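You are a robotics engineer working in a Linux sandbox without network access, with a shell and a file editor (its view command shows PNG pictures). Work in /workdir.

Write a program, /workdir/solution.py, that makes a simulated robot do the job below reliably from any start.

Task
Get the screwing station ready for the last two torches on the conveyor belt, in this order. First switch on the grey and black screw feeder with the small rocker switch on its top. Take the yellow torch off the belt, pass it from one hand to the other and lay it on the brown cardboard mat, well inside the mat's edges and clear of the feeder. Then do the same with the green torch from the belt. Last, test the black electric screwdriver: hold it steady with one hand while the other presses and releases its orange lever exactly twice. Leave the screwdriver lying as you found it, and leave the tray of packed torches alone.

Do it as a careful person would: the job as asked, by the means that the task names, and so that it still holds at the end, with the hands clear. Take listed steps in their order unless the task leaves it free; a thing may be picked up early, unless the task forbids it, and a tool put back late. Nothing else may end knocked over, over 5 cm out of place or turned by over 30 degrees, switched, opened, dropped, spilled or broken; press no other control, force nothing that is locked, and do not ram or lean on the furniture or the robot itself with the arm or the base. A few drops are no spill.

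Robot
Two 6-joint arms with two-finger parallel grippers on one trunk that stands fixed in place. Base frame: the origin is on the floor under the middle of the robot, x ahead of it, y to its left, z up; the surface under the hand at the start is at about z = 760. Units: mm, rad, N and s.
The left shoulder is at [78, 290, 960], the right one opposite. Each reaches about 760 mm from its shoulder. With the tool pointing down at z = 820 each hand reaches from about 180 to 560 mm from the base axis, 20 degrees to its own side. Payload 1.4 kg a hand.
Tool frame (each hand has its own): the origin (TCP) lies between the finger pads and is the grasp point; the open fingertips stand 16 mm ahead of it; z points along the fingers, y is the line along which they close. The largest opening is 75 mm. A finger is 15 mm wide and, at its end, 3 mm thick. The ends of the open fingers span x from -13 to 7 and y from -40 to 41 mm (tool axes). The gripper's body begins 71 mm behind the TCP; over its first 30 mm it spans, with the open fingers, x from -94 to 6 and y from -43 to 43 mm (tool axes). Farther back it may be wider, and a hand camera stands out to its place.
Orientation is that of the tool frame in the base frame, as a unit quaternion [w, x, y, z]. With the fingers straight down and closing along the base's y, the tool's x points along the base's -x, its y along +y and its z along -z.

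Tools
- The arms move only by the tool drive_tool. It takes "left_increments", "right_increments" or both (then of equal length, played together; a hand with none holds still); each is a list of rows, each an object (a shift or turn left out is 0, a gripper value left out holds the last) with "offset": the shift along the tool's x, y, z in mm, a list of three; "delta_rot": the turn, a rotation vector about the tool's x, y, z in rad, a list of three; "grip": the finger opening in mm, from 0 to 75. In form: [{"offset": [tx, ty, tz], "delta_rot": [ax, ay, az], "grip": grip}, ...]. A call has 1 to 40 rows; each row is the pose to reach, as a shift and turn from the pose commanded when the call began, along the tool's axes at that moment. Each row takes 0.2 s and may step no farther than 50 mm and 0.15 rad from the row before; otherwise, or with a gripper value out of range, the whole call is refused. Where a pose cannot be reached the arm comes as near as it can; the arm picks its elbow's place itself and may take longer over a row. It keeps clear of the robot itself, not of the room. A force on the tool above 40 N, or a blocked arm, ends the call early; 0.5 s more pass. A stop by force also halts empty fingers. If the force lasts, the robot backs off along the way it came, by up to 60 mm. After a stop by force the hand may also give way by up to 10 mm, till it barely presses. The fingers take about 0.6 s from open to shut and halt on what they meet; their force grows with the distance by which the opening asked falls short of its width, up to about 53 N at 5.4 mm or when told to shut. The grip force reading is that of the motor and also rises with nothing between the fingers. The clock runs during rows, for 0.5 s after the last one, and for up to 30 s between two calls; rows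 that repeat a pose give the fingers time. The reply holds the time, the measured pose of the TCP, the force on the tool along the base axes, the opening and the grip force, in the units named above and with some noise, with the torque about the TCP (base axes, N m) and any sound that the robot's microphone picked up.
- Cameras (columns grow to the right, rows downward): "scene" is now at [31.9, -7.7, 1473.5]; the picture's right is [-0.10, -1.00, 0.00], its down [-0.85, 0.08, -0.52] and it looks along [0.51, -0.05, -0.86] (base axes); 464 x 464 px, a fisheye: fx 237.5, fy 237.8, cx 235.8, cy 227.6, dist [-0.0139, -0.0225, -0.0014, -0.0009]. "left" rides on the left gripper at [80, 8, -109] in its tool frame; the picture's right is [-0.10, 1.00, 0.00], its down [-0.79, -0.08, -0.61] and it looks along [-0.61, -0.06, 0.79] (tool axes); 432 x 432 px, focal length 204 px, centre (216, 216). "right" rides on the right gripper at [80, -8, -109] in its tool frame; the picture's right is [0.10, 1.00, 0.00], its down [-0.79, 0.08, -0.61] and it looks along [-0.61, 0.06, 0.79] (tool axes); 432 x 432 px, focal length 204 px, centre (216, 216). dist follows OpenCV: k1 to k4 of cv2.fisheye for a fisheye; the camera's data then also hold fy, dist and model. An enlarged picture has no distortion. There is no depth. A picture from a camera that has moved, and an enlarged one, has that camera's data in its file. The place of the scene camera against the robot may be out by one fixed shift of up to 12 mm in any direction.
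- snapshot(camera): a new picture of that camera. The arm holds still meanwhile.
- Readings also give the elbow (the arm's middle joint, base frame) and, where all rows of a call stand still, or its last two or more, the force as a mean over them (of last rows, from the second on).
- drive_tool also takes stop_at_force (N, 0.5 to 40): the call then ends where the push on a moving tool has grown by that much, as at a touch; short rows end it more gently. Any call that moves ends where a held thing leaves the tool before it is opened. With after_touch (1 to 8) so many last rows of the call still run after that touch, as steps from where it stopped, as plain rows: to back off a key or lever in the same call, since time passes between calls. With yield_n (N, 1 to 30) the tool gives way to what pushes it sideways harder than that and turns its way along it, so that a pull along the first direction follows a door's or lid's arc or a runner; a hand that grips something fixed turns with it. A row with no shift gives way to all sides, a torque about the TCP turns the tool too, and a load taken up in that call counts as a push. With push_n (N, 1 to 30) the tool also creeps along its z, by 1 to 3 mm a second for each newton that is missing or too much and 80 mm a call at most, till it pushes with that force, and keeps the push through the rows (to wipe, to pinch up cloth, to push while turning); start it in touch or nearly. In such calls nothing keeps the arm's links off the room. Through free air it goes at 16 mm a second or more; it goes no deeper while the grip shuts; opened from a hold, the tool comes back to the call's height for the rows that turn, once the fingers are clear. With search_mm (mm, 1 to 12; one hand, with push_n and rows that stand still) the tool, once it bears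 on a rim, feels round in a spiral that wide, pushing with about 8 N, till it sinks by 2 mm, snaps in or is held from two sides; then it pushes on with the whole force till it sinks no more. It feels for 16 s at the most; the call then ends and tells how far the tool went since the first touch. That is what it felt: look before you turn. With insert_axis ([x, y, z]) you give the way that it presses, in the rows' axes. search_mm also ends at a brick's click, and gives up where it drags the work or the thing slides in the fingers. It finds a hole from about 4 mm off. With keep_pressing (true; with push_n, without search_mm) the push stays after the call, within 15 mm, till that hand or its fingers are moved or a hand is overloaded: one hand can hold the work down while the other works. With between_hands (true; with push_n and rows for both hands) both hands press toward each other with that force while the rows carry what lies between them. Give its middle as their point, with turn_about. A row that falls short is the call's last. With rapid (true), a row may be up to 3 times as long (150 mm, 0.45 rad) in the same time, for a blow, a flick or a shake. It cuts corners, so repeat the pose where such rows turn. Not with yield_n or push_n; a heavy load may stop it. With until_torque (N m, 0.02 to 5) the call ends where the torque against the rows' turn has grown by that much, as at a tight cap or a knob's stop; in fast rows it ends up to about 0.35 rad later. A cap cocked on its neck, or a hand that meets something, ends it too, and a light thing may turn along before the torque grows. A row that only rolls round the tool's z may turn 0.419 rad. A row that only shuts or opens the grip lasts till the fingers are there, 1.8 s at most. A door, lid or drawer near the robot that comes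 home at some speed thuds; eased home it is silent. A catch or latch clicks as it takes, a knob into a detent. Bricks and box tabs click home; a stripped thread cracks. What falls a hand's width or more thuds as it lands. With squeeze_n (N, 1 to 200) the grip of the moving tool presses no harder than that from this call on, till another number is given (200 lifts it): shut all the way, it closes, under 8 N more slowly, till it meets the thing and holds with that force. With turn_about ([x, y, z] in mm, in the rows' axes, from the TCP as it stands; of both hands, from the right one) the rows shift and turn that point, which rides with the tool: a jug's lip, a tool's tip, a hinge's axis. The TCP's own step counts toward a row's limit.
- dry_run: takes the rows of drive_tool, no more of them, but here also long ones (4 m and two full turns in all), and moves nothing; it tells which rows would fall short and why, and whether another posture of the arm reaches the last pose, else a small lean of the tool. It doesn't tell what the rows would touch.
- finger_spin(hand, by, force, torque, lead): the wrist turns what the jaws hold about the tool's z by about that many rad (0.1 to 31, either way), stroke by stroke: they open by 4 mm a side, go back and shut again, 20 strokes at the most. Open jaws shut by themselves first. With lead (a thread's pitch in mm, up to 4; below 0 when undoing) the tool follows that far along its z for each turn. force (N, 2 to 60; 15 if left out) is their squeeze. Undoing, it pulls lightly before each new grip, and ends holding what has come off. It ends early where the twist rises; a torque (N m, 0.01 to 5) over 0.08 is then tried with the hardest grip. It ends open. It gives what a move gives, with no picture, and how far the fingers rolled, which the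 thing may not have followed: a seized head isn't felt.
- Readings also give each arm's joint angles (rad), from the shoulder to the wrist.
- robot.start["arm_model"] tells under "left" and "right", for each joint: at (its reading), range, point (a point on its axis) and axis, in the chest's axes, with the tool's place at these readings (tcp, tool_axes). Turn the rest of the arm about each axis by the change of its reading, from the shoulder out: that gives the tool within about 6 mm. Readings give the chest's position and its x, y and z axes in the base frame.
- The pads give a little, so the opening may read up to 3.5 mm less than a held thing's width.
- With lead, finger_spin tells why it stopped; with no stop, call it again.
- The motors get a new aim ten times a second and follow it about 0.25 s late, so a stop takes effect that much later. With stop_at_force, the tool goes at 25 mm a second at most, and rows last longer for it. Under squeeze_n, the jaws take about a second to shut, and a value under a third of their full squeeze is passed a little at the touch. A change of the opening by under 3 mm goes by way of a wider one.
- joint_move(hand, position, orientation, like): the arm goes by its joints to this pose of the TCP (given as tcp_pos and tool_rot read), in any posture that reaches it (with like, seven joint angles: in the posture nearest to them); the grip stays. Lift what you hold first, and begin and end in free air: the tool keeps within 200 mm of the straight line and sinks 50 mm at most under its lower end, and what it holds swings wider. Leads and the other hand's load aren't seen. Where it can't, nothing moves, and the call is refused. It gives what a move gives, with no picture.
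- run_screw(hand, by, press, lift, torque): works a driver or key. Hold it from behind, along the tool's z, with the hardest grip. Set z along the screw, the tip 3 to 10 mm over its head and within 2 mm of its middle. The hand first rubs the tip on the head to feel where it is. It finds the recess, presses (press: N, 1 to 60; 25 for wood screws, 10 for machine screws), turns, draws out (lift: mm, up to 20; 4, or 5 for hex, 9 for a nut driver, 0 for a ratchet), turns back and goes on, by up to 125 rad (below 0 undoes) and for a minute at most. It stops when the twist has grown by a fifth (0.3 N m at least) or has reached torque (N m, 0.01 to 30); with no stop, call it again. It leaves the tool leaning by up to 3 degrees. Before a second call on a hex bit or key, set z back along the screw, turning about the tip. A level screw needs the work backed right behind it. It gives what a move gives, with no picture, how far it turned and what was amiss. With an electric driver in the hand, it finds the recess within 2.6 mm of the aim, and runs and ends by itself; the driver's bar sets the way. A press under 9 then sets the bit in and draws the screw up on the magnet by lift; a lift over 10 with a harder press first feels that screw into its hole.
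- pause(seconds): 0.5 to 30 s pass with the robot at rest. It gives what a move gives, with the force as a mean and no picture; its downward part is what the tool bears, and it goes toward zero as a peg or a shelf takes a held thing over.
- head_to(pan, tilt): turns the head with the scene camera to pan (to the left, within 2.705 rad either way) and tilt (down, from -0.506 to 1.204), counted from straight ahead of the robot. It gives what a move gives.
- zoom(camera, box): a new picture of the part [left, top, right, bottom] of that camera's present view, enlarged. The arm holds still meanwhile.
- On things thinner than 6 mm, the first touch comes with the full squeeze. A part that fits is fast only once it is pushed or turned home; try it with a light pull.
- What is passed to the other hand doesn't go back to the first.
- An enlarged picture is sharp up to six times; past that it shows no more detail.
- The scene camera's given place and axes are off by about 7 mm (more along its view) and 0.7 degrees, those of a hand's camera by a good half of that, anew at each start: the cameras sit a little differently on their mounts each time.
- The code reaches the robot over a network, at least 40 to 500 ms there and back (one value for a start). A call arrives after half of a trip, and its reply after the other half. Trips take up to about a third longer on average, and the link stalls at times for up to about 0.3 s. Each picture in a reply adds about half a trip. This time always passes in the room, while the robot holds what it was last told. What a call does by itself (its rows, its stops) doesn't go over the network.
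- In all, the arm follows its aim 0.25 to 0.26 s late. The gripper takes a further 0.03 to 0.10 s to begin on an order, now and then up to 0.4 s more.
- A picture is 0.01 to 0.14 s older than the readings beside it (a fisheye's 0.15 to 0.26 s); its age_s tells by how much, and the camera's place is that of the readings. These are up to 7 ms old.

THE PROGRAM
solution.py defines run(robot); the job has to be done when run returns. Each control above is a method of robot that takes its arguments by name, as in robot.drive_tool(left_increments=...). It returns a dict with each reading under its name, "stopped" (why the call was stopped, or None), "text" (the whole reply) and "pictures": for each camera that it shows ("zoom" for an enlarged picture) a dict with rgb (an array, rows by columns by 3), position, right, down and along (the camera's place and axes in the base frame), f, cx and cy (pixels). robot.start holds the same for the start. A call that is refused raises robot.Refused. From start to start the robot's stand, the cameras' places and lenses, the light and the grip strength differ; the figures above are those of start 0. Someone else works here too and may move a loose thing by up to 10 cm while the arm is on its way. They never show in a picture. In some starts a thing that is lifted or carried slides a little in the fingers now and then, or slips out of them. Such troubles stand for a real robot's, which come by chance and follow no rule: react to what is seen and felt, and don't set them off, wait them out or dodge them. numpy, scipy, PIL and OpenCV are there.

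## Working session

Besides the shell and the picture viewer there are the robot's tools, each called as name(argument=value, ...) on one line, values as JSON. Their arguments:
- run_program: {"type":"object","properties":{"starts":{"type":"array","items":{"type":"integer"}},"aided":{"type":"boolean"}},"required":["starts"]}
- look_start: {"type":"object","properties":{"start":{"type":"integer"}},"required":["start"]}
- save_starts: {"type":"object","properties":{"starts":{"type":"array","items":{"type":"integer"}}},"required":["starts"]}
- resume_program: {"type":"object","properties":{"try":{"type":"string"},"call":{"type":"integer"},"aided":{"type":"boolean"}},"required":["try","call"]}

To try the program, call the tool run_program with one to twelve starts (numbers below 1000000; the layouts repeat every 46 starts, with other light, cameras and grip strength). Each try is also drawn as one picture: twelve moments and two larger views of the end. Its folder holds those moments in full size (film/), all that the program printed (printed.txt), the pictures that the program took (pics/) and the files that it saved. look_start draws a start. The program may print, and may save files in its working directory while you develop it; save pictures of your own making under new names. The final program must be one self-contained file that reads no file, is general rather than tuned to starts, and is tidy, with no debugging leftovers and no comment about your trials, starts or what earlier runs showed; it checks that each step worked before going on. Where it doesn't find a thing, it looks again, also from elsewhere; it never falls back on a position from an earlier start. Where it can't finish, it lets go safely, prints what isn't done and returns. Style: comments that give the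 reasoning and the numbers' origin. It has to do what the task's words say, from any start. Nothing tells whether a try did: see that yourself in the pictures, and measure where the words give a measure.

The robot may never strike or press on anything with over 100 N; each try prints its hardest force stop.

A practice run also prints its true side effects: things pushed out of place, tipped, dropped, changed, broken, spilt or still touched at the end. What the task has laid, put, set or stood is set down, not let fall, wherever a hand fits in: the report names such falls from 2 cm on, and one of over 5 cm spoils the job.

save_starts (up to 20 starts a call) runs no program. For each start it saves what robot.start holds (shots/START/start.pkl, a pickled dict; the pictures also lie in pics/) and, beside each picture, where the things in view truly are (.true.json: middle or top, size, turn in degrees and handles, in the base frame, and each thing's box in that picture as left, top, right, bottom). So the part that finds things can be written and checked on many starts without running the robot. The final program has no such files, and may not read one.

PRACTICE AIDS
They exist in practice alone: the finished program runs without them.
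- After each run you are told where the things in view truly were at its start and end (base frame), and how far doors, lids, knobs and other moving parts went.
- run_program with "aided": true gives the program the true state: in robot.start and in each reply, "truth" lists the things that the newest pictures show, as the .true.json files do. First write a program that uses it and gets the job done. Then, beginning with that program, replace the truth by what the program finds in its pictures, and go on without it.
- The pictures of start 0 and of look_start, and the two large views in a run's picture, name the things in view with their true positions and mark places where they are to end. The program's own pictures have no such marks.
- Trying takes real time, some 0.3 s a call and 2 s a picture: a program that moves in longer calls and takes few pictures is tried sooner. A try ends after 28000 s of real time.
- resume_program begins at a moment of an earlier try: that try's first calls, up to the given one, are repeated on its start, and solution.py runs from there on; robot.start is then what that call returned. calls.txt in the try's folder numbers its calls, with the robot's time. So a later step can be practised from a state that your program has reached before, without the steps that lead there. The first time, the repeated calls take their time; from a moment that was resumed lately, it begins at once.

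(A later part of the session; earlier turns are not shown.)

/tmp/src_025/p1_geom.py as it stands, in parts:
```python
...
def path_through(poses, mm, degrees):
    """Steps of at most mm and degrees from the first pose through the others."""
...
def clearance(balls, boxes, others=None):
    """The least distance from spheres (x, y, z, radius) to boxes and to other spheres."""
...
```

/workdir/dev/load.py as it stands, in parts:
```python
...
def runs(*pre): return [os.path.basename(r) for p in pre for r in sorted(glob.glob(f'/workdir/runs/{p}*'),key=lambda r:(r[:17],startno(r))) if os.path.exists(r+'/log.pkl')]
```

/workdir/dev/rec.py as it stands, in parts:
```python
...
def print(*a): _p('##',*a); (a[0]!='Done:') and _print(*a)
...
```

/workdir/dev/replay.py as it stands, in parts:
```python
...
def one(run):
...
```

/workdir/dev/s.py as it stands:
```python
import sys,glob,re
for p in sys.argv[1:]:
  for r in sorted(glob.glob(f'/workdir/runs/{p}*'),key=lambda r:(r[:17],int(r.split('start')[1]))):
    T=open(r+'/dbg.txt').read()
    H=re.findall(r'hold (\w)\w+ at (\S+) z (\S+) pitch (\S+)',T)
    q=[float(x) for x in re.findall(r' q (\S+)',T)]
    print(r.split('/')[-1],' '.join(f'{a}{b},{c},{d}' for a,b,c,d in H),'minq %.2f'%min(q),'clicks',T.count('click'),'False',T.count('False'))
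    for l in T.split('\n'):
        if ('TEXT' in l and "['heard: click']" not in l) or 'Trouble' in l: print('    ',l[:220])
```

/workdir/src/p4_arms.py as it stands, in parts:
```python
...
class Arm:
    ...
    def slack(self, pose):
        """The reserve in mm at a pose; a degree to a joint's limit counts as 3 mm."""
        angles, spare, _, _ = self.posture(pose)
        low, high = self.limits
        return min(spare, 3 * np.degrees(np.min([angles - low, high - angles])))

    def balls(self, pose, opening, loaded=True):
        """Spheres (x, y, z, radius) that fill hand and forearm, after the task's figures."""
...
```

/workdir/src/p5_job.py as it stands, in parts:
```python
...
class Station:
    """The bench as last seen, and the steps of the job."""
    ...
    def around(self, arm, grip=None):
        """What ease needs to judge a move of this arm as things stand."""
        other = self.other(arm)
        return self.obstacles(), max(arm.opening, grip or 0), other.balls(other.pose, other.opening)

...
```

run_program(starts=[200,1201,2302,3403,14504,25605,136706,247807,358908,469009])

```text
start 200: the program ran to its end; ended at 271 s after 197 calls; force stops 0; side effects: none; picture: runs/027_start200/film.png
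truly, at the start (base frame, mm): feeder power switch middle [471.0, -157.0, 904.0], turned to -12.0 degrees (shut -12.0, open 12.0); unscrewed torch middle [553.0, 100.0, 782.0], turned -90.0 degrees; taped cardboard mat top [335.0, 120.0, 762.0], turned -90.0 degrees; unscrewed torch middle [554.0, 220.0, 782.0], turned -90.0 degrees; electric screwdriver middle [276.0, -193.0, 782.0], turned -165.0 degrees; screwdriver lever middle [264.0, -196.0, 799.0], turned to -0.0 degrees (shut 0.0, open 4.0); torch switch middle [343.0, 307.0, 872.0], slid to -0.0 (shut 0.0, open 5.0); direction switch middle [285.0, -263.0, 795.0], slid to 0.0 (shut 0.0, open 6.0); torch plug slider middle [258.0, 307.0, 860.0], slid to 0.0 (shut 0.0, open 16.0); screwed torch middle [321.0, 311.0, 853.0], turned 92.0 degrees; screw box middle [369.0, -293.0, 790.0], turned -88.0 degrees; feeder plug middle [459.0, -420.0, 845.0], turned -90.0 degrees; bit box middle [290.0, -425.0, 771.0], turned -94.0 degrees; spare bit middle [304.0, -425.0, 766.0], turned 179.0 degrees; spare bit middle [290.0, -425.0, 766.0], turned 176.0 degrees; spare bit middle [277.0, -425.0, 766.0], turned 173.0 degrees
truly, at the end (base frame, mm): feeder power switch middle [471.0, -157.0, 904.0], turned to 12.0 degrees (shut -12.0, open 12.0); unscrewed torch middle [359.0, 83.0, 785.0], turned 88.0 degrees; taped cardboard mat top [335.0, 120.0, 762.0], turned -90.0 degrees; unscrewed torch middle [360.0, 188.0, 785.0], turned 88.0 degrees; electric screwdriver middle [276.0, -193.0, 781.0], turned -165.0 degrees; screwdriver lever middle [264.0, -196.0, 799.0], turned to -0.0 degrees (shut 0.0, open 4.0); torch switch middle [343.0, 307.0, 872.0], slid to -0.0 (shut 0.0, open 5.0); feeder plug middle [459.0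, -420.0, 845.0], turned -90.0 degrees; screwed torch middle [321.0, 311.0, 853.0], turned 92.0 degrees; screwed torch middle [312.0, 406.0, 834.0], turned 83.0 degrees; torch plug slider middle [258.0, 307.0, 860.0], slid to 0.0 (shut 0.0, open 16.0); screwed torch middle [280.0, 353.0, 824.0], turned -62.0 degrees; feeder cord middle [445.0, -321.0, 771.0]; screw box middle [369.0, -293.0, 790.0], turned -88.0 degrees; screwed torch middle [276.0, 446.0, 825.0], turned -61.0 degrees; screwed torch middle [277.0, 382.0, 789.0], turned -87.0 degrees
truly, parts that move: feeder power switch turns from -12 (shut) to 12 (open) degrees: -12 at the start, -12 to 12 on the way, 12 at the end; screwdriver lever turns from 0 (shut) to 4 (open) degrees: -0 at the start, -0 to 3.2 on the way, -0 at the end; torch switch slides from 0 (shut) to 5 (open) mm: -0 at the start, -0 to -0 on the way, -0 at the end; direction switch slides from 0 (shut) to 6 (open) mm: 0 at the start, 0 to 0 on the way, 0 at the end; torch plug slider slides from 0 (shut) to 16 (open) mm: 0 at the start, 0 to 0 on the way, 0 at the end; screwdriver bit turns from 0 (shut) to 360 (open) degrees: -0 at the start, -0 to 44818.9 on the way, 44818.9 at the end
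Trouble (pass and lay the green torch): no free way for the right hand

start 1201: the program ran to its end; ended at 354 s after 206 calls; force stops 0; side effects: none; picture: runs/027_start1201/film.png
truly, at the start (base frame, mm): feeder power switch middle [521.0, -107.0, 904.0], turned to -12.0 degrees (shut -12.0, open 12.0); unscrewed torch middle [603.0, 150.0, 782.0], turned -90.0 degrees; taped cardboard mat top [385.0, 170.0, 762.0], turned -90.0 degrees; unscrewed torch middle [604.0, 270.0, 782.0], turned -90.0 degrees; electric screwdriver middle [326.0, -143.0, 782.0], turned -165.0 degrees; screwdriver lever middle [314.0, -146.0, 799.0], turned to -0.0 degrees (shut 0.0, open 4.0); torch plug slider middle [300.0, 353.0, 861.0], slid to 0.0 (shut 0.0, open 16.0); torch switch middle [386.0, 354.0, 873.0], slid to -0.0 (shut 0.0, open 5.0); screwed torch middle [363.0, 358.0, 853.0], turned 92.0 degrees; screwdriver cord middle [267.0, -501.0, 766.0]; spare bit middle [327.0, -375.0, 766.0], turned 173.0 degrees; bit box middle [340.0, -375.0, 771.0], turned -94.0 degrees; spare bit middle [340.0, -375.0, 766.0], turned 176.0 degrees; spare bit middle [353.0, -375.0, 766.0], turned 179.0 degrees; count slip middle [370.0, -480.0, 761.0], its own corners [[323.0, -436.0, 760.0], [313.0, -509.0, 760.0], [417.0, -524.0, 760.0], [427.0, -451.0, 760.0]], 100% lying open; feeder plug middle [509.0, -370.0, 845.0], turned -90.0 degrees
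truly, at the end (base frame, mm): feeder power switch middle [521.0, -107.0, 904.0], turned to 12.0 degrees (shut -12.0, open 12.0); unscrewed torch middle [400.0, 134.0, 785.0], turned 121.0 degrees; taped cardboard mat top [385.0, 170.0, 762.0], turned -90.0 degrees; unscrewed torch middle [358.0, 225.0, 785.0], turned 121.0 degrees; electric screwdriver middle [326.0, -143.0, 782.0], turned -165.0 degrees; screwdriver lever middle [313.0, -146.0, 799.0], turned to -0.0 degrees (shut 0.0, open 4.0); torch switch middle [386.0, 354.0, 873.0], slid to -0.0 (shut 0.0, open 5.0); screwed torch middle [363.0, 358.0, 853.0], turned 92.0 degrees; torch plug slider middle [300.0, 353.0, 861.0], slid to 0.0 (shut 0.0, open 16.0); feeder plug middle [509.0, -370.0, 845.0], turned -90.0 degrees; screwed torch middle [363.0, 454.0, 834.0], turned 86.0 degrees; screwed torch middle [329.0, 402.0, 824.0], turned -63.0 degrees; screwed torch middle [326.0, 494.0, 826.0], turned -61.0 degrees; screwed torch middle [327.0, 431.0, 788.0], turned -88.0 degrees; screw box middle [420.0, -243.0, 790.0], turned -88.0 degrees; spare bit middle [353.0, -375.0, 766.0], turned 179.0 degrees
truly, parts that move: feeder power switch turns from -12 (shut) to 12 (open) degrees: -12 at the start, -12 to 12 on the way, 12 at the end; screwdriver lever turns from 0 (shut) to 4 (open) degrees: -0 at the start, -0 to 3.6 on the way, -0 at the end; torch plug slider slides from 0 (shut) to 16 (open) mm: 0 at the start, 0 to 0 on the way, 0 at the end; torch switch slides from 0 (shut) to 5 (open) mm: -0 at the start, -0 to -0 on the way, -0 at the end; screwdriver bit turns from 0 (shut) to 360 (open) degrees: -0 at the start, -0 to 53272.3 on the way, 53272.3 at the end; direction switch slides from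 0 (shut) to 6 (open) mm: 0 at the start, 0 to 0 on the way, -0 at the end
Trouble (switch on the feeder): the feeder's switch is not quite where it was seen

start 2302: the program ran to its end; ended at 261 s after 196 calls; force stops 0; side effects: none; picture: runs/027_start2302/film.png
truly, at the start (base frame, mm): unscrewed torch middle [603.0, 50.0, 782.0], turned -90.0 degrees; taped cardboard mat top [385.0, 70.0, 762.0], turned -90.0 degrees; unscrewed torch middle [604.0, 170.0, 782.0], turned -90.0 degrees; electric screwdriver middle [326.0, -243.0, 782.0], turned -165.0 degrees; screwdriver lever middle [314.0, -246.0, 799.0], turned to -0.0 degrees (shut 0.0, open 4.0); torch plug slider middle [300.0, 253.0, 861.0], slid to 0.0 (shut 0.0, open 16.0); spare bit middle [327.0, -475.0, 766.0], turned 173.0 degrees; bit box middle [340.0, -475.0, 771.0], turned -94.0 degrees; spare bit middle [340.0, -475.0, 766.0], turned 176.0 degrees; torch switch middle [386.0, 254.0, 873.0], slid to -0.0 (shut 0.0, open 5.0); screwed torch middle [363.0, 258.0, 853.0], turned 92.0 degrees; spare bit middle [353.0, -475.0, 766.0], turned 179.0 degrees; screwdriver cord middle [267.0, -601.0, 766.0]; screwdriver bit middle [293.0, -115.0, 781.0], turned to -0.0 degrees (shut 0.0, open 360.0); count slip middle [370.0, -580.0, 761.0], its own corners [[323.0, -536.0, 760.0], [313.0, -609.0, 760.0], [417.0, -624.0, 760.0], [427.0, -551.0, 760.0]], 100% lying open; feeder plug middle [509.0, -470.0, 845.0], turned -90.0 degrees
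truly, at the end (base frame, mm): feeder power switch middle [521.0, -207.0, 904.0], turned to 12.0 degrees (shut -12.0, open 12.0); unscrewed torch middle [393.0, 20.0, 785.0], turned 92.0 degrees; taped cardboard mat top [385.0, 70.0, 762.0], turned -90.0 degrees; unscrewed torch middle [389.0, 114.0, 785.0], turned 91.0 degrees; electric screwdriver middle [326.0, -243.0, 781.0], turned -165.0 degrees; screwdriver lever middle [314.0, -247.0, 799.0], turned to -0.0 degrees (shut 0.0, open 4.0); torch switch middle [386.0, 254.0, 873.0], slid to -0.0 (shut 0.0, open 5.0); screwed torch middle [363.0, 354.0, 834.0], turned 86.0 degrees; screwed torch middle [363.0, 258.0, 853.0], turned 92.0 degrees; feeder plug middle [509.0, -470.0, 845.0], turned -90.0 degrees; screwed torch middle [326.0, 394.0, 826.0], turned -61.0 degrees; screwed torch middle [316.0, 496.0, 874.0], turned 118.0 degrees; screwed torch middle [329.0, 302.0, 824.0], turned -63.0 degrees; torch plug slider middle [300.0, 253.0, 861.0], slid to 0.0 (shut 0.0, open 16.0); screw box middle [420.0, -343.0, 790.0], turned -88.0 degrees; screwed torch middle [310.0, 446.0, 835.0], turned 105.0 degrees
truly, parts that move: screwdriver lever turns from 0 (shut) to 4 (open) degrees: -0 at the start, -0 to 3.6 on the way, -0 at the end; torch plug slider slides from 0 (shut) to 16 (open) mm: 0 at the start, 0 to 0 on the way, 0 at the end; torch switch slides from 0 (shut) to 5 (open) mm: -0 at the start, -0 to -0 on the way, -0 at the end; screwdriver bit turns from 0 (shut) to 360 (open) degrees: -0 at the start, -0 to 28303.9 on the way, 28303.9 at the end; feeder power switch turns from -12 (shut) to 12 (open) degrees: -12 at the start, -12 to 12 on the way, 12 at the end; direction switch slides from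 0 (shut) to 6 (open) mm: 0 at the start, 0 to 0 on the way, 0 at the end

start 3403: the program ran to its end; ended at 278 s after 204 calls; force stops 0; side effects: none; picture: runs/027_start3403/film.png
truly, at the start (base frame, mm): unscrewed torch middle [603.0, 100.0, 782.0], turned -90.0 degrees; taped cardboard mat top [385.0, 120.0, 762.0], turned -90.0 degrees; unscrewed torch middle [604.0, 220.0, 782.0], turned -90.0 degrees; electric screwdriver middle [326.0, -193.0, 782.0], turned -165.0 degrees; screwdriver lever middle [314.0, -196.0, 799.0], turned to -0.0 degrees (shut 0.0, open 4.0); spare bit middle [327.0, -425.0, 766.0], turned 173.0 degrees; torch plug slider middle [300.0, 303.0, 861.0], slid to 0.0 (shut 0.0, open 16.0); bit box middle [340.0, -425.0, 771.0], turned -94.0 degrees; spare bit middle [340.0, -425.0, 766.0], turned 176.0 degrees; spare bit middle [354.0, -425.0, 766.0], turned 179.0 degrees; screwdriver cord middle [268.0, -551.0, 766.0]; torch switch middle [385.0, 304.0, 873.0], slid to -0.0 (shut 0.0, open 5.0); screwed torch middle [363.0, 308.0, 853.0], turned 92.0 degrees; count slip middle [370.0, -530.0, 761.0], its own corners [[323.0, -486.0, 760.0], [313.0, -559.0, 760.0], [417.0, -574.0, 760.0], [427.0, -501.0, 760.0]], 100% lying open; screwdriver bit middle [293.0, -65.0, 781.0], turned to -0.0 degrees (shut 0.0, open 360.0); feeder plug middle [509.0, -420.0, 845.0], turned -90.0 degrees
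truly, at the end (base frame, mm): feeder power switch middle [521.0, -157.0, 904.0], turned to 12.0 degrees (shut -12.0, open 12.0); unscrewed torch middle [392.0, 67.0, 785.0], turned 91.0 degrees; taped cardboard mat top [385.0, 120.0, 762.0], turned -90.0 degrees; unscrewed torch middle [375.0, 180.0, 785.0], turned 107.0 degrees; electric screwdriver middle [326.0, -194.0, 781.0], turned -165.0 degrees; screwdriver lever middle [313.0, -197.0, 799.0], turned to -0.0 degrees (shut 0.0, open 4.0); torch switch middle [385.0, 304.0, 873.0], slid to -0.0 (shut 0.0, open 5.0); feeder plug middle [509.0, -420.0, 845.0], turned -90.0 degrees; screwed torch middle [363.0, 308.0, 853.0], turned 92.0 degrees; screwed torch middle [363.0, 404.0, 834.0], turned 86.0 degrees; torch plug slider middle [300.0, 303.0, 861.0], slid to 0.0 (shut 0.0, open 16.0); screwed torch middle [329.0, 352.0, 824.0], turned -63.0 degrees; screwed torch middle [326.0, 444.0, 826.0], turned -61.0 degrees; screw box middle [420.0, -293.0, 790.0], turned -88.0 degrees; feeder cord middle [495.0, -321.0, 771.0]; screwed torch middle [375.0, 327.0, 791.0], turned -88.0 degrees
truly, parts that move: screwdriver lever turns from 0 (shut) to 4 (open) degrees: -0 at the start, -0 to 3.6 on the way, -0 at the end; torch plug slider slides from 0 (shut) to 16 (open) mm: 0 at the start, 0 to 0 on the way, 0 at the end; torch switch slides from 0 (shut) to 5 (open) mm: -0 at the start, -0 to -0 on the way, -0 at the end; screwdriver bit turns from 0 (shut) to 360 (open) degrees: -0 at the start, -0 to 34761 on the way, 34761 at the end; feeder power switch turns from -12 (shut) to 12 (open) degrees: -12 at the start, -12 to 12 on the way, 12 at the end; direction switch slides from 0 (shut) to 6 (open) mm: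 0 at the start, 0 to 0 on the way, 0 at the end

start 14504: the program ran to its end; ended at 291 s after 198 calls; force stops 0; side effects: none; picture: runs/027_start14504/film.png
truly, at the start (base frame, mm): feeder power switch middle [521.0, -157.0, 904.0], turned to -12.0 degrees (shut -12.0, open 12.0); unscrewed torch middle [603.0, 100.0, 782.0], turned -90.0 degrees; taped cardboard mat top [385.0, 120.0, 762.0], turned -90.0 degrees; unscrewed torch middle [604.0, 220.0, 782.0], turned -90.0 degrees; electric screwdriver middle [326.0, -193.0, 782.0], turned -165.0 degrees; screwdriver lever middle [314.0, -196.0, 799.0], turned to -0.0 degrees (shut 0.0, open 4.0); spare bit middle [327.0, -425.0, 766.0], turned 173.0 degrees; torch plug slider middle [300.0, 303.0, 861.0], slid to 0.0 (shut 0.0, open 16.0); bit box middle [340.0, -425.0, 771.0], turned -94.0 degrees; spare bit middle [340.0, -425.0, 766.0], turned 176.0 degrees; spare bit middle [353.0, -425.0, 766.0], turned 179.0 degrees; screwdriver cord middle [267.0, -551.0, 766.0]; torch switch middle [386.0, 304.0, 873.0], slid to -0.0 (shut 0.0, open 5.0); screwed torch middle [363.0, 308.0, 853.0], turned 92.0 degrees; count slip middle [370.0, -530.0, 761.0], its own corners [[323.0, -486.0, 760.0], [313.0, -559.0, 760.0], [417.0, -574.0, 760.0], [427.0, -501.0, 760.0]], 100% lying open; screwdriver bit middle [293.0, -65.0, 781.0], turned to -0.0 degrees (shut 0.0, open 360.0)
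truly, at the end (base frame, mm): feeder power switch middle [521.0, -157.0, 904.0], turned to 12.0 degrees (shut -12.0, open 12.0); unscrewed torch middle [378.0, 77.0, 785.0], turned 88.0 degrees; taped cardboard mat top [385.0, 120.0, 762.0], turned -90.0 degrees; unscrewed torch middle [403.0, 191.0, 785.0], turned 102.0 degrees; electric screwdriver middle [326.0, -193.0, 781.0], turned -165.0 degrees; screwdriver lever middle [314.0, -196.0, 799.0], turned to -0.0 degrees (shut 0.0, open 4.0); torch switch middle [386.0, 304.0, 873.0], slid to -0.0 (shut 0.0, open 5.0); feeder plug middle [509.0, -420.0, 845.0], turned -90.0 degrees; screwed torch middle [363.0, 308.0, 853.0], turned 92.0 degrees; screwed torch middle [363.0, 404.0, 834.0], turned 86.0 degrees; torch plug slider middle [300.0, 303.0, 861.0], slid to 0.0 (shut 0.0, open 16.0); screwed torch middle [329.0, 352.0, 824.0], turned -63.0 degrees; screwed torch middle [326.0, 444.0, 826.0], turned -61.0 degrees; screwed torch middle [375.0, 327.0, 791.0], turned -88.0 degrees; screw box middle [420.0, -293.0, 790.0], turned -88.0 degrees; screwed torch middle [365.0, 438.0, 788.0], turned -89.0 degrees
truly, parts that move: feeder power switch turns from -12 (shut) to 12 (open) degrees: -12 at the start, -12 to 12 on the way, 12 at the end; screwdriver lever turns from 0 (shut) to 4 (open) degrees: -0 at the start, -0 to 3.6 on the way, -0 at the end; torch plug slider slides from 0 (shut) to 16 (open) mm: 0 at the start, 0 to 0 on the way, 0 at the end; torch switch slides from 0 (shut) to 5 (open) mm: -0 at the start, -0 to -0 on the way, -0 at the end; screwdriver bit turns from 0 (shut) to 360 (open) degrees: -0 at the start, -0 to 36432.6 on the way, 36432.6 at the end; direction switch slides from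 0 (shut) to 6 (open) mm: 0 at the start, 0 to 0 on the way, 0 at the end

start 25605: the program ran to its end; ended at 297 s after 216 calls; force stops 0; side effects: none; picture: runs/027_start25605/film.png
truly, at the start (base frame, mm): feeder power switch middle [521.0, -157.0, 904.0], turned to -12.0 degrees (shut -12.0, open 12.0); unscrewed torch middle [603.0, 100.0, 782.0], turned -90.0 degrees; taped cardboard mat top [385.0, 120.0, 762.0], turned -90.0 degrees; unscrewed torch middle [604.0, 220.0, 782.0], turned -90.0 degrees; electric screwdriver middle [326.0, -193.0, 782.0], turned -165.0 degrees; screwdriver lever middle [314.0, -196.0, 799.0], turned to -0.0 degrees (shut 0.0, open 4.0); torch plug slider middle [300.0, 303.0, 861.0], slid to 0.0 (shut 0.0, open 16.0); torch switch middle [386.0, 304.0, 873.0], slid to -0.0 (shut 0.0, open 5.0); screwed torch middle [363.0, 308.0, 853.0], turned 92.0 degrees; spare bit middle [327.0, -425.0, 766.0], turned 173.0 degrees; bit box middle [340.0, -425.0, 771.0], turned -94.0 degrees; spare bit middle [340.0, -425.0, 766.0], turned 176.0 degrees; spare bit middle [353.0, -425.0, 766.0], turned 179.0 degrees; screwdriver cord middle [267.0, -551.0, 766.0]; screwed torch middle [329.0, 352.0, 824.0], turned -63.0 degrees; count slip middle [370.0, -530.0, 761.0], its own corners [[323.0, -486.0, 760.0], [313.0, -559.0, 760.0], [417.0, -574.0, 760.0], [427.0, -501.0, 760.0]], 100% lying open
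truly, at the end (base frame, mm): feeder power switch middle [521.0, -157.0, 904.0], turned to 12.0 degrees (shut -12.0, open 12.0); unscrewed torch middle [369.0, 81.0, 785.0], turned 91.0 degrees; taped cardboard mat top [385.0, 120.0, 762.0], turned -90.0 degrees; unscrewed torch middle [404.0, 188.0, 785.0], turned 106.0 degrees; electric screwdriver middle [327.0, -193.0, 782.0], turned -165.0 degrees; screwdriver lever middle [314.0, -196.0, 799.0], turned to -0.0 degrees (shut 0.0, open 4.0); torch switch middle [386.0, 304.0, 873.0], slid to -0.0 (shut 0.0, open 5.0); screwed torch middle [363.0, 308.0, 853.0], turned 92.0 degrees; screwed torch middle [363.0, 404.0, 834.0], turned 86.0 degrees; feeder plug middle [509.0, -420.0, 845.0], turned -90.0 degrees; torch plug slider middle [300.0, 303.0, 861.0], slid to 0.0 (shut 0.0, open 16.0); screwed torch middle [329.0, 352.0, 824.0], turned -63.0 degrees; screwed torch middle [326.0, 444.0, 826.0], turned -61.0 degrees; screwed torch middle [365.0, 438.0, 788.0], turned -89.0 degrees; screw box middle [420.0, -293.0, 790.0], turned -87.0 degrees; screwed torch middle [327.0, 381.0, 788.0], turned -88.0 degrees
truly, parts that move: feeder power switch turns from -12 (shut) to 12 (open) degrees: -12 at the start, -12 to 12 on the way, 12 at the end; screwdriver lever turns from 0 (shut) to 4 (open) degrees: -0 at the start, -0 to 3.6 on the way, -0 at the end; torch plug slider slides from 0 (shut) to 16 (open) mm: 0 at the start, 0 to 0 on the way, 0 at the end; torch switch slides from 0 (shut) to 5 (open) mm: -0 at the start, -0 to -0 on the way, -0 at the end; direction switch slides from 0 (shut) to 6 (open) mm: 0 at the start, 0 to 0 on the way, 0 at the end; screwdriver bit turns from 0 (shut) to 360 (open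) degrees: -0 at the start, -0 to 29361.6 on the way, 29361.6 at the end
Trouble (switch on the feeder): the feeder's switch is not quite where it was seen

start 136706: the program ran to its end; ended at 276 s after 187 calls; force stops 0; side effects: none; picture: runs/027_start136706/film.png
truly, at the start (base frame, mm): unscrewed torch middle [603.0, 100.0, 782.0], turned -90.0 degrees; taped cardboard mat top [385.0, 120.0, 762.0], turned -90.0 degrees; unscrewed torch middle [604.0, 220.0, 782.0], turned -90.0 degrees; electric screwdriver middle [326.0, -193.0, 782.0], turned -165.0 degrees; screwdriver lever middle [314.0, -196.0, 799.0], turned to -0.0 degrees (shut 0.0, open 4.0); torch plug slider middle [300.0, 303.0, 861.0], slid to 0.0 (shut 0.0, open 16.0); spare bit middle [327.0, -425.0, 766.0], turned 173.0 degrees; bit box middle [340.0, -425.0, 771.0], turned -94.0 degrees; spare bit middle [340.0, -425.0, 766.0], turned 176.0 degrees; screwdriver cord middle [267.0, -551.0, 766.0]; spare bit middle [353.0, -425.0, 766.0], turned 179.0 degrees; torch switch middle [386.0, 304.0, 873.0], slid to -0.0 (shut 0.0, open 5.0); screwed torch middle [363.0, 308.0, 853.0], turned 92.0 degrees; count slip middle [370.0, -530.0, 761.0], its own corners [[323.0, -486.0, 760.0], [313.0, -559.0, 760.0], [417.0, -574.0, 760.0], [427.0, -501.0, 760.0]], 100% lying open; screwdriver bit middle [293.0, -65.0, 781.0], turned to -0.0 degrees (shut 0.0, open 360.0); feeder plug middle [509.0, -420.0, 845.0], turned -90.0 degrees
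truly, at the end (base frame, mm): feeder power switch middle [521.0, -157.0, 904.0], turned to 12.0 degrees (shut -12.0, open 12.0); unscrewed torch middle [383.0, 75.0, 785.0], turned 89.0 degrees; taped cardboard mat top [385.0, 120.0, 762.0], turned -90.0 degrees; unscrewed torch middle [402.0, 168.0, 785.0], turned 90.0 degrees; electric screwdriver middle [327.0, -194.0, 781.0], turned -165.0 degrees; screwdriver lever middle [315.0, -197.0, 799.0], turned to -0.0 degrees (shut 0.0, open 4.0); torch switch middle [386.0, 304.0, 873.0], slid to -0.0 (shut 0.0, open 5.0); screwed torch middle [363.0, 308.0, 853.0], turned 92.0 degrees; feeder plug middle [509.0, -420.0, 845.0], turned -90.0 degrees; screwed torch middle [363.0, 404.0, 834.0], turned 86.0 degrees; torch plug slider middle [300.0, 303.0, 861.0], slid to 0.0 (shut 0.0, open 16.0); screwed torch middle [329.0, 352.0, 824.0], turned -63.0 degrees; screwed torch middle [375.0, 327.0, 791.0], turned -88.0 degrees; screwed torch middle [326.0, 444.0, 826.0], turned -61.0 degrees; screwed torch middle [327.0, 381.0, 788.0], turned -88.0 degrees; screwed torch middle [365.0, 438.0, 788.0], turned -89.0 degrees
truly, parts that move: screwdriver lever turns from 0 (shut) to 4 (open) degrees: -0 at the start, -0 to 3.6 on the way, -0 at the end; torch plug slider slides from 0 (shut) to 16 (open) mm: 0 at the start, 0 to 0 on the way, 0 at the end; torch switch slides from 0 (shut) to 5 (open) mm: -0 at the start, -0 to -0 on the way, -0 at the end; screwdriver bit turns from 0 (shut) to 360 (open) degrees: -0 at the start, -0 to 29801.3 on the way, 29801.3 at the end; feeder power switch turns from -12 (shut) to 12 (open) degrees: -12 at the start, -12 to 12 on the way, 12 at the end; direction switch slides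 from 0 (shut) to 6 (open) mm: 0 at the start, 0 to 0 on the way, 0 at the end

start 247807: the program ran to its end; ended at 352 s after 207 calls; force stops 0; side effects: none; picture: runs/027_start247807/film.png
truly, at the start (base frame, mm): feeder power switch middle [521.0, -107.0, 904.0], turned to -12.0 degrees (shut -12.0, open 12.0); unscrewed torch middle [603.0, 150.0, 782.0], turned -90.0 degrees; taped cardboard mat top [385.0, 170.0, 762.0], turned -90.0 degrees; unscrewed torch middle [604.0, 270.0, 782.0], turned -90.0 degrees; electric screwdriver middle [326.0, -143.0, 782.0], turned -165.0 degrees; screwdriver lever middle [314.0, -146.0, 799.0], turned to -0.0 degrees (shut 0.0, open 4.0); torch plug slider middle [300.0, 353.0, 861.0], slid to 0.0 (shut 0.0, open 16.0); screwdriver cord middle [268.0, -501.0, 766.0]; spare bit middle [327.0, -375.0, 766.0], turned 173.0 degrees; bit box middle [340.0, -375.0, 771.0], turned -94.0 degrees; torch switch middle [385.0, 354.0, 873.0], slid to -0.0 (shut 0.0, open 5.0); spare bit middle [340.0, -375.0, 766.0], turned 176.0 degrees; spare bit middle [354.0, -375.0, 766.0], turned 179.0 degrees; screwed torch middle [363.0, 358.0, 853.0], turned 92.0 degrees; count slip middle [370.0, -480.0, 761.0], its own corners [[323.0, -436.0, 760.0], [313.0, -509.0, 760.0], [417.0, -524.0, 760.0], [427.0, -451.0, 760.0]], 100% lying open; feeder plug middle [509.0, -370.0, 845.0], turned -90.0 degrees
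truly, at the end (base frame, mm): feeder power switch middle [521.0, -107.0, 904.0], turned to 12.0 degrees (shut -12.0, open 12.0); unscrewed torch middle [405.0, 138.0, 785.0], turned 121.0 degrees; taped cardboard mat top [385.0, 170.0, 762.0], turned -90.0 degrees; unscrewed torch middle [360.0, 227.0, 785.0], turned 120.0 degrees; electric screwdriver middle [325.0, -142.0, 782.0], turned -165.0 degrees; screwdriver lever middle [313.0, -146.0, 799.0], turned to -0.0 degrees (shut 0.0, open 4.0); torch switch middle [385.0, 354.0, 873.0], slid to -0.0 (shut 0.0, open 5.0); screwed torch middle [363.0, 358.0, 853.0], turned 92.0 degrees; feeder plug middle [509.0, -370.0, 845.0], turned -90.0 degrees; torch plug slider middle [300.0, 353.0, 861.0], slid to 0.0 (shut 0.0, open 16.0); screwed torch middle [363.0, 454.0, 834.0], turned 86.0 degrees; screwed torch middle [329.0, 402.0, 824.0], turned -63.0 degrees; screwed torch middle [326.0, 494.0, 826.0], turned -61.0 degrees; screwed torch middle [327.0, 431.0, 788.0], turned -87.0 degrees; spare bit middle [354.0, -375.0, 766.0], turned 179.0 degrees; screw box middle [420.0, -243.0, 790.0], turned -88.0 degrees
truly, parts that move: feeder power switch turns from -12 (shut) to 12 (open) degrees: -12 at the start, -12 to 12 on the way, 12 at the end; screwdriver lever turns from 0 (shut) to 4 (open) degrees: -0 at the start, -0 to 3.6 on the way, -0 at the end; torch plug slider slides from 0 (shut) to 16 (open) mm: 0 at the start, 0 to 0 on the way, 0 at the end; torch switch slides from 0 (shut) to 5 (open) mm: -0 at the start, -0 to -0 on the way, -0 at the end; screwdriver bit turns from 0 (shut) to 360 (open) degrees: -0 at the start, -0 to 43574.9 on the way, 43574.9 at the end; direction switch slides from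 0 (shut) to 6 (open) mm: 0 at the start, 0 to 0 on the way, 0 at the end

start 358908: the program ran to its end; ended at 287 s after 205 calls; force stops 0; side effects: none; picture: runs/027_start358908/film.png
truly, at the start (base frame, mm): feeder power switch middle [471.0, -157.0, 904.0], turned to -12.0 degrees (shut -12.0, open 12.0); unscrewed torch middle [553.0, 100.0, 782.0], turned -90.0 degrees; taped cardboard mat top [335.0, 120.0, 762.0], turned -90.0 degrees; unscrewed torch middle [554.0, 220.0, 782.0], turned -90.0 degrees; electric screwdriver middle [276.0, -193.0, 782.0], turned -165.0 degrees; screwdriver lever middle [264.0, -196.0, 799.0], turned to -0.0 degrees (shut 0.0, open 4.0); direction switch middle [285.0, -263.0, 795.0], slid to 0.0 (shut 0.0, open 6.0); torch switch middle [343.0, 307.0, 872.0], slid to -0.0 (shut 0.0, open 5.0); torch plug slider middle [258.0, 307.0, 860.0], slid to 0.0 (shut 0.0, open 16.0); screwed torch middle [320.0, 311.0, 853.0], turned 92.0 degrees; screw box middle [369.0, -293.0, 790.0], turned -88.0 degrees; feeder plug middle [459.0, -420.0, 845.0], turned -90.0 degrees; bit box middle [290.0, -425.0, 771.0], turned -94.0 degrees; spare bit middle [304.0, -425.0, 766.0], turned 179.0 degrees; spare bit middle [290.0, -425.0, 766.0], turned 176.0 degrees; spare bit middle [277.0, -425.0, 766.0], turned 173.0 degrees
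truly, at the end (base frame, mm): feeder power switch middle [471.0, -157.0, 904.0], turned to 12.0 degrees (shut -12.0, open 12.0); unscrewed torch middle [276.0, 140.0, 785.0], turned 177.0 degrees; taped cardboard mat top [335.0, 120.0, 762.0], turned -90.0 degrees; unscrewed torch middle [389.0, 136.0, 785.0], turned -168.0 degrees; electric screwdriver middle [276.0, -194.0, 781.0], turned -165.0 degrees; screwdriver lever middle [263.0, -197.0, 799.0], turned to -0.0 degrees (shut 0.0, open 4.0); torch switch middle [343.0, 307.0, 872.0], slid to -0.0 (shut 0.0, open 5.0); feeder plug middle [459.0, -420.0, 845.0], turned -90.0 degrees; screwed torch middle [320.0, 311.0, 853.0], turned 92.0 degrees; screwed torch middle [312.0, 406.0, 834.0], turned 83.0 degrees; torch plug slider middle [258.0, 307.0, 860.0], slid to 0.0 (shut 0.0, open 16.0); screwed torch middle [280.0, 353.0, 824.0], turned -62.0 degrees; feeder cord middle [445.0, -321.0, 771.0]; screw box middle [370.0, -293.0, 790.0], turned -88.0 degrees; screwed torch middle [276.0, 446.0, 825.0], turned -61.0 degrees; screw middle [373.0, -303.0, 766.0], turned 50.0 degrees
truly, parts that move: feeder power switch turns from -12 (shut) to 12 (open) degrees: -12 at the start, -12 to 12 on the way, 12 at the end; screwdriver lever turns from 0 (shut) to 4 (open) degrees: -0 at the start, -0 to 3.1 on the way, -0 at the end; direction switch slides from 0 (shut) to 6 (open) mm: 0 at the start, 0 to 0 on the way, 0 at the end; torch switch slides from 0 (shut) to 5 (open) mm: -0 at the start, -0 to -0 on the way, -0 at the end; torch plug slider slides from 0 (shut) to 16 (open) mm: 0 at the start, 0 to 0 on the way, 0 at the end; screwdriver bit turns from 0 (shut) to 360 (open) degrees: -0 at the start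, -0 to 41463.6 on the way, 41463.6 at the end

start 469009: the program ran to its end; ended at 314 s after 207 calls; force stops 0; side effects: none; picture: runs/027_start469009/film.png
truly, at the start (base frame, mm): unscrewed torch middle [653.0, 100.0, 782.0], turned -90.0 degrees; taped cardboard mat top [435.0, 120.0, 762.0], turned -90.0 degrees; unscrewed torch middle [654.0, 220.0, 782.0], turned -90.0 degrees; electric screwdriver middle [376.0, -193.0, 782.0], turned -165.0 degrees; screwdriver lever middle [364.0, -196.0, 799.0], turned to -0.0 degrees (shut 0.0, open 4.0); screwdriver cord middle [318.0, -551.0, 766.0]; spare bit middle [377.0, -425.0, 766.0], turned 173.0 degrees; bit box middle [390.0, -425.0, 771.0], turned -94.0 degrees; spare bit middle [390.0, -425.0, 766.0], turned 176.0 degrees; torch plug slider middle [350.0, 303.0, 861.0], slid to 0.0 (shut 0.0, open 16.0); spare bit middle [404.0, -425.0, 766.0], turned 179.0 degrees; screwdriver bit middle [343.0, -65.0, 781.0], turned to -0.0 degrees (shut 0.0, open 360.0); count slip middle [420.0, -530.0, 761.0], its own corners [[373.0, -486.0, 760.0], [363.0, -559.0, 760.0], [467.0, -574.0, 760.0], [477.0, -501.0, 760.0]], 100% lying open; screwed torch middle [413.0, 308.0, 853.0], turned 92.0 degrees; torch switch middle [435.0, 304.0, 873.0], slid to -0.0 (shut 0.0, open 5.0); feeder plug middle [559.0, -420.0, 845.0], turned -90.0 degrees
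truly, at the end (base frame, mm): feeder power switch middle [571.0, -157.0, 904.0], turned to 12.0 degrees (shut -12.0, open 12.0); unscrewed torch middle [437.0, 90.0, 785.0], turned 105.0 degrees; taped cardboard mat top [435.0, 120.0, 762.0], turned -90.0 degrees; unscrewed torch middle [425.0, 179.0, 785.0], turned 105.0 degrees; electric screwdriver middle [376.0, -193.0, 781.0], turned -165.0 degrees; screwdriver lever middle [364.0, -196.0, 799.0], turned to -0.0 degrees (shut 0.0, open 4.0); torch switch middle [435.0, 304.0, 873.0], slid to -0.0 (shut 0.0, open 5.0); screwed torch middle [413.0, 308.0, 853.0], turned 92.0 degrees; screwed torch middle [413.0, 404.0, 834.0], turned 86.0 degrees; torch plug slider middle [350.0, 303.0, 861.0], slid to 0.0 (shut 0.0, open 16.0); screwed torch middle [379.0, 352.0, 824.0], turned -63.0 degrees; screwed torch middle [376.0, 444.0, 826.0], turned -61.0 degrees; feeder plug middle [559.0, -420.0, 845.0], turned -90.0 degrees; screwed torch middle [360.0, 496.0, 835.0], turned 105.0 degrees; screwed torch middle [365.0, 547.0, 874.0], turned 118.0 degrees; screwed torch middle [425.0, 327.0, 791.0], turned -88.0 degrees
truly, parts that move: screwdriver lever turns from 0 (shut) to 4 (open) degrees: -0 at the start, -0 to 3.6 on the way, -0 at the end; torch plug slider slides from 0 (shut) to 16 (open) mm: 0 at the start, 0 to 0 on the way, 0 at the end; screwdriver bit turns from 0 (shut) to 360 (open) degrees: -0 at the start, -0 to 39855.2 on the way, 39855.2 at the end; torch switch slides from 0 (shut) to 5 (open) mm: -0 at the start, -0 to -0 on the way, -0 at the end; feeder power switch turns from -12 (shut) to 12 (open) degrees: -12 at the start, -12 to 12 on the way, 12 at the end; direction switch slides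 from 0 (shut) to 6 (open) mm: 0 at the start, 0 to 0 on the way, 0 at the end
```

```bash
cd /workdir; python3 dev/s.py 027 | sed -E 's/ l-.* minq/ minq/' | cut -c1-140; grep -E "plan_|Trouble|offset" runs/027_start200/dbg.txt | cut -c1-130; grep -E "plan_|offset" runs/027_start358908/dbg.txt | cut -c1-130; grep -h "press " runs/027_start200/dbg.txt runs/027_start358908/dbg.txt | cut -c1-250
```

```text
027_start200 minq 0.79 clicks 3 False 0
     133 187.1 ## Trouble (pass and lay the green torch): no free way for the right hand
027_start1201 minq 0.76 clicks 3 False 0
      15  21.6 ## Trouble (switch on the feeder): the feeder's switch is not quite where it was seen
027_start2302 minq 0.84 clicks 3 False 0
027_start3403 minq 0.83 clicks 3 False 0
027_start14504 minq 0.80 clicks 3 False 0
027_start25605 minq 0.74 clicks 3 False 0
      15  16.4 ## Trouble (switch on the feeder): the feeder's switch is not quite where it was seen
027_start136706 minq 0.83 clicks 3 False 0
027_start247807 minq 0.78 clicks 3 False 0
027_start358908 minq 0.68 clicks 3 False 0
027_start469009 minq 0.67 clicks 3 False 0
 11  11.9 offset right [15.9  5.3  0. ]
 29  30.6 offset left [15.9  5.3  0. ]
 33  34.0 plan_pass 2.0 left (18, 180, 41) [361.1 180.3 884.1][-66.   11.8   1.8] mid [356.6 133.4]
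 35  40.5 offset left [23.8 18.1  0. ]
 63  78.0 plan_spot 1.7 ('[371.6  88.4 783. ][180.  -3.   0.]', 'room 63')
 81 110.9 offset right [13.1  8.4  0. ]
 84 113.5 plan_pass 2.3 left (18, 180, 41) [298.4  54.2 874.2][-109.7    7.2    1.1] mid [356.6 133.4]
 86 120.1 offset left [26.6 18.7  0. ]
116 161.8 plan_spot 0.5 ('[371.6 193.4 783. ][180.  -3.   0.]', 'room 41')
133 187.1 ## Trouble (pass and lay the green torch): no free way for the right hand
142 203.3 offset left [15.8 22.2  0. ]
156 219.7 offset right [8.7 1.9 0. ]
 11  12.7 offset right [ 14.7 -12.9   0. ]
 35  39.1 offset left [ 14.7 -12.9   0. ]
 39  42.6 plan_pass 2.3 left (18, 180, 41) [315.2  64.6 863.7][-113.4   12.4    4.9] mid [348.4 114.5]
 41  49.9 offset left [17.9 -3.7  0. ]
 70  95.0 plan_spot 1.2 ('[288.4 129.5 783. ][-90.  -3.   0.]', 'room 60')
 88 121.5 offset right [  5.6 -11.5   0. ]
 91 124.7 plan_pass 2.5 left (18, 180, 41) [366.9 158.1 913. ][-76.8   3.4   5.3] mid [348.4 114.7]
 93 131.8 offset left [17.7  0.6  0. ]
120 171.6 plan_spot 0.6 ('[391.9 126.3 783. ][-75.  -3.   0.]', 'room 49')
143 202.7 offset right [  9.7 -12.4   0. ]
148 211.9 offset left [9.2 5.  0. ]
163 230.7 offset right [  2.  -15.5   0. ]
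 27  28.8 press True contact z 926.1 935.4/2 933.1/2 931.5/2 929.8/1 927.5/1 925.4/2 923.9/2 923.4/3 929.9/-2 950.1/-0 941.9/1
174 239.0 press True contact z 816.8 822.1/1 821.5/-0 821.2/-0 821.3/0 819.8/1 818.9/2 816.6/2 816.8/3 815.6/1 815.5/2 829.6/-1 829.2/-1
189 255.0 press True contact z 816.5 825.2/1 823.5/1 822.5/0 820.5/2 818.8/2 816.6/3 815.9/3 815.8/2 816.2/3 829.3/-1 830.5/-1
 33  37.1 press True contact z 926.9 937.0/-0 935.6/-1 935.7/0 933.6/2 930.3/2 926.8/1 926.5/1 924.8/2 923.0/4 922.9/4 932.1/-2 950.7/0 945.9/2
181 251.4 press True contact z 816.8 824.0/1 821.4/2 819.3/0 819.3/0 819.0/2 818.4/2 816.6/2 816.8/2 816.1/3 829.7/-2 834.0/-1 831.9/-1
197 269.9 press True contact z 816.8 824.6/1 823.6/1 822.0/0 819.8/0 818.6/1 817.6/2 816.9/3 816.6/5 816.2/2 828.0/-3 833.3/-1 831.2/0
```

```bash
cd /workdir && cat > dev/t6.py <<'EOF'
import replay,sys
from replay import *
G=Station.travel.__globals__
tv=Station.travel; bo=G['best_of']; OUT=[]
def travel(s,arm,goal,grip=None):
    def b2(options,least):
        if least==-22:
            r=max(o[0] for o in options)
            if r<-3:
                import inspect
                sc=s.around(arm,grip); who=[f.function for f in inspect.stack(0)][3:5]
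                def parts(p):
                    own=arm.balls(p,sc[1]); return np.round([arm.slack(p)-10,clearance(own,sc[0]),clearance(own,[],sc[2]),clearance(own-(*arm.offset,0),[s.TRUNK])])
                st=max(options,key=lambda o:o[0])[1]; path=path_through([arm.aim,*st,goal],20,6); P=np.array([parts(p) for p in path])
                OUT.append(f"   {arm.name} {who} {np.round([o[0] for o in options])} start {P[0]} min {P.min(0)} at {P.min(1).argmin()}/{len(P)}")
        return bo(options,least)
    G['best_of']=b2
    try: return tv(s,arm,goal,grip)
    finally: G['best_of']=bo
Station.travel=travel
def two(run):
    OUT.clear(); r=one(run); return '\n'.join([r]+OUT)
if __name__=='__main__':
    with Pool(2) as p: print('\n'.join(p.map(two,runs(*sys.argv[1:]))))
EOF
python3 dev/t6.py 027; cat dev/pr.py | head -30
```

```text
027_start200 same 197/197 first None worst 0.000
   right ['lay_down', 'move_torch'] [ -19.  -14.  -18. -137. -157. -179.] start [107.  28. 246.  46.] min [  9.  19. 106.   5.] at 8/15
   right ['park', 'survey'] [ -26. -109. -122. -142. -165. -189.] start [ 24.  46. 118.  10.] min [ 24.   1. 118.  10.] at 10/30
027_start1201 same 206/206 first None worst 0.000
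027_start2302 same 196/196 first None worst 0.000
027_start3403 same 204/204 first None worst 0.000
   right ['lay_down', 'move_torch'] [ -25.   -5.  -13.  -27. -144. -164.] start [132.  41. 259.  66.] min [ 26.  25. 123.  29.] at 5/11
   right ['park', 'survey'] [ -11.  -10. -123. -144. -167. -189.] start [ 13.  52. 109.  38.] min [  8.  31. 104.  38.] at 1/31
027_start14504 same 198/198 first None worst 0.000
   right ['lay_down', 'move_torch'] [ -28.   -9.   -8.  -23. -140. -159.] start [130.  40. 265. 102.] min [21. 39. 99. 65.] at 11/16
   right ['park', 'survey'] [ -25.  -10.  -22. -142. -161. -182.] start [ 17.  54. 103.  71.] min [13. 20. 96. 71.] at 1/31
027_start25605 same 216/216 first None worst 0.000
   right ['park', 'survey'] [  -9.  -10.  -23. -143. -162. -183.] start [ 36.  43. 134.  61.] min [ 36.  21. 134.  61.] at 11/29
027_start136706 same 187/187 first None worst 0.000
   right ['lay_down', 'move_torch'] [ -20.   -8.  -19. -137. -157. -176.] start [144.  26. 254.  97.] min [ 12.  22. 121.  52.] at 12/15
   right ['park', 'survey'] [ -13.  -10. -123. -143. -166. -190.] start [ 11.  57. 114.  49.] min [  6.  29. 109.  49.] at 1/30
027_start247807 same 207/207 first None worst 0.000
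   right ['lay_down', 'move_torch'] [ -10.   -4.  -13.  -27. -144. -163.] start [106.  36. 146. 131.] min [26. 32. 97. 39.] at 11/14
027_start358908 same 205/205 first None worst 0.000
027_start469009 same 207/207 first None worst 0.000
   right ['lay_down', 'move_torch'] [ -17.   -8. -119. -137. -158. -180.] start [153.  28. 277. 140.] min [  7.  20. 120.  86.] at 11/14
from load import *
import glob
# tip (by the readings) in the frame of the last look before each click
for p in sys.argv[1:]:
  for r in sorted(glob.glob(f'/workdir/runs/{p}*'),key=lambda r:(r[:17],int(r.split('start')[1]))):
    run=r.split('/')[-1]; L=load(run)
    for i,(n,k,rep) in enumerate(L['log']):
        if 'heard: click' in rep['text']:
            F=[F for F in L['fits'] if F['n']<=i][-1]; a=F['arm']
            def tip(rep):
                w,*xyz=rep[a+'_tool_rot']; T=shift(*(rep[a+'_tcp_pos']+F['offset'])); T[:3,:3]=Rotation.from_quat([*xyz,w]).as_matrix()
                P=level(F['pose']) if F['name'][0]=='f' else F['pose']
                return inv(P)@T@FINGERTIP
            print(run,int(run.split('start')[1])%5,F['name'][:5],a[0],'from',tip(L['log'][F['n']-2][2])[:3,3],'click',fmt(tip(rep)))
            if os.environ.get('V'):
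                for j in range(F['n'],i+3):
                    if L['log'][j][0]=='drive_tool': print('     ',fmt(tip(L['log'][j][2])))
```

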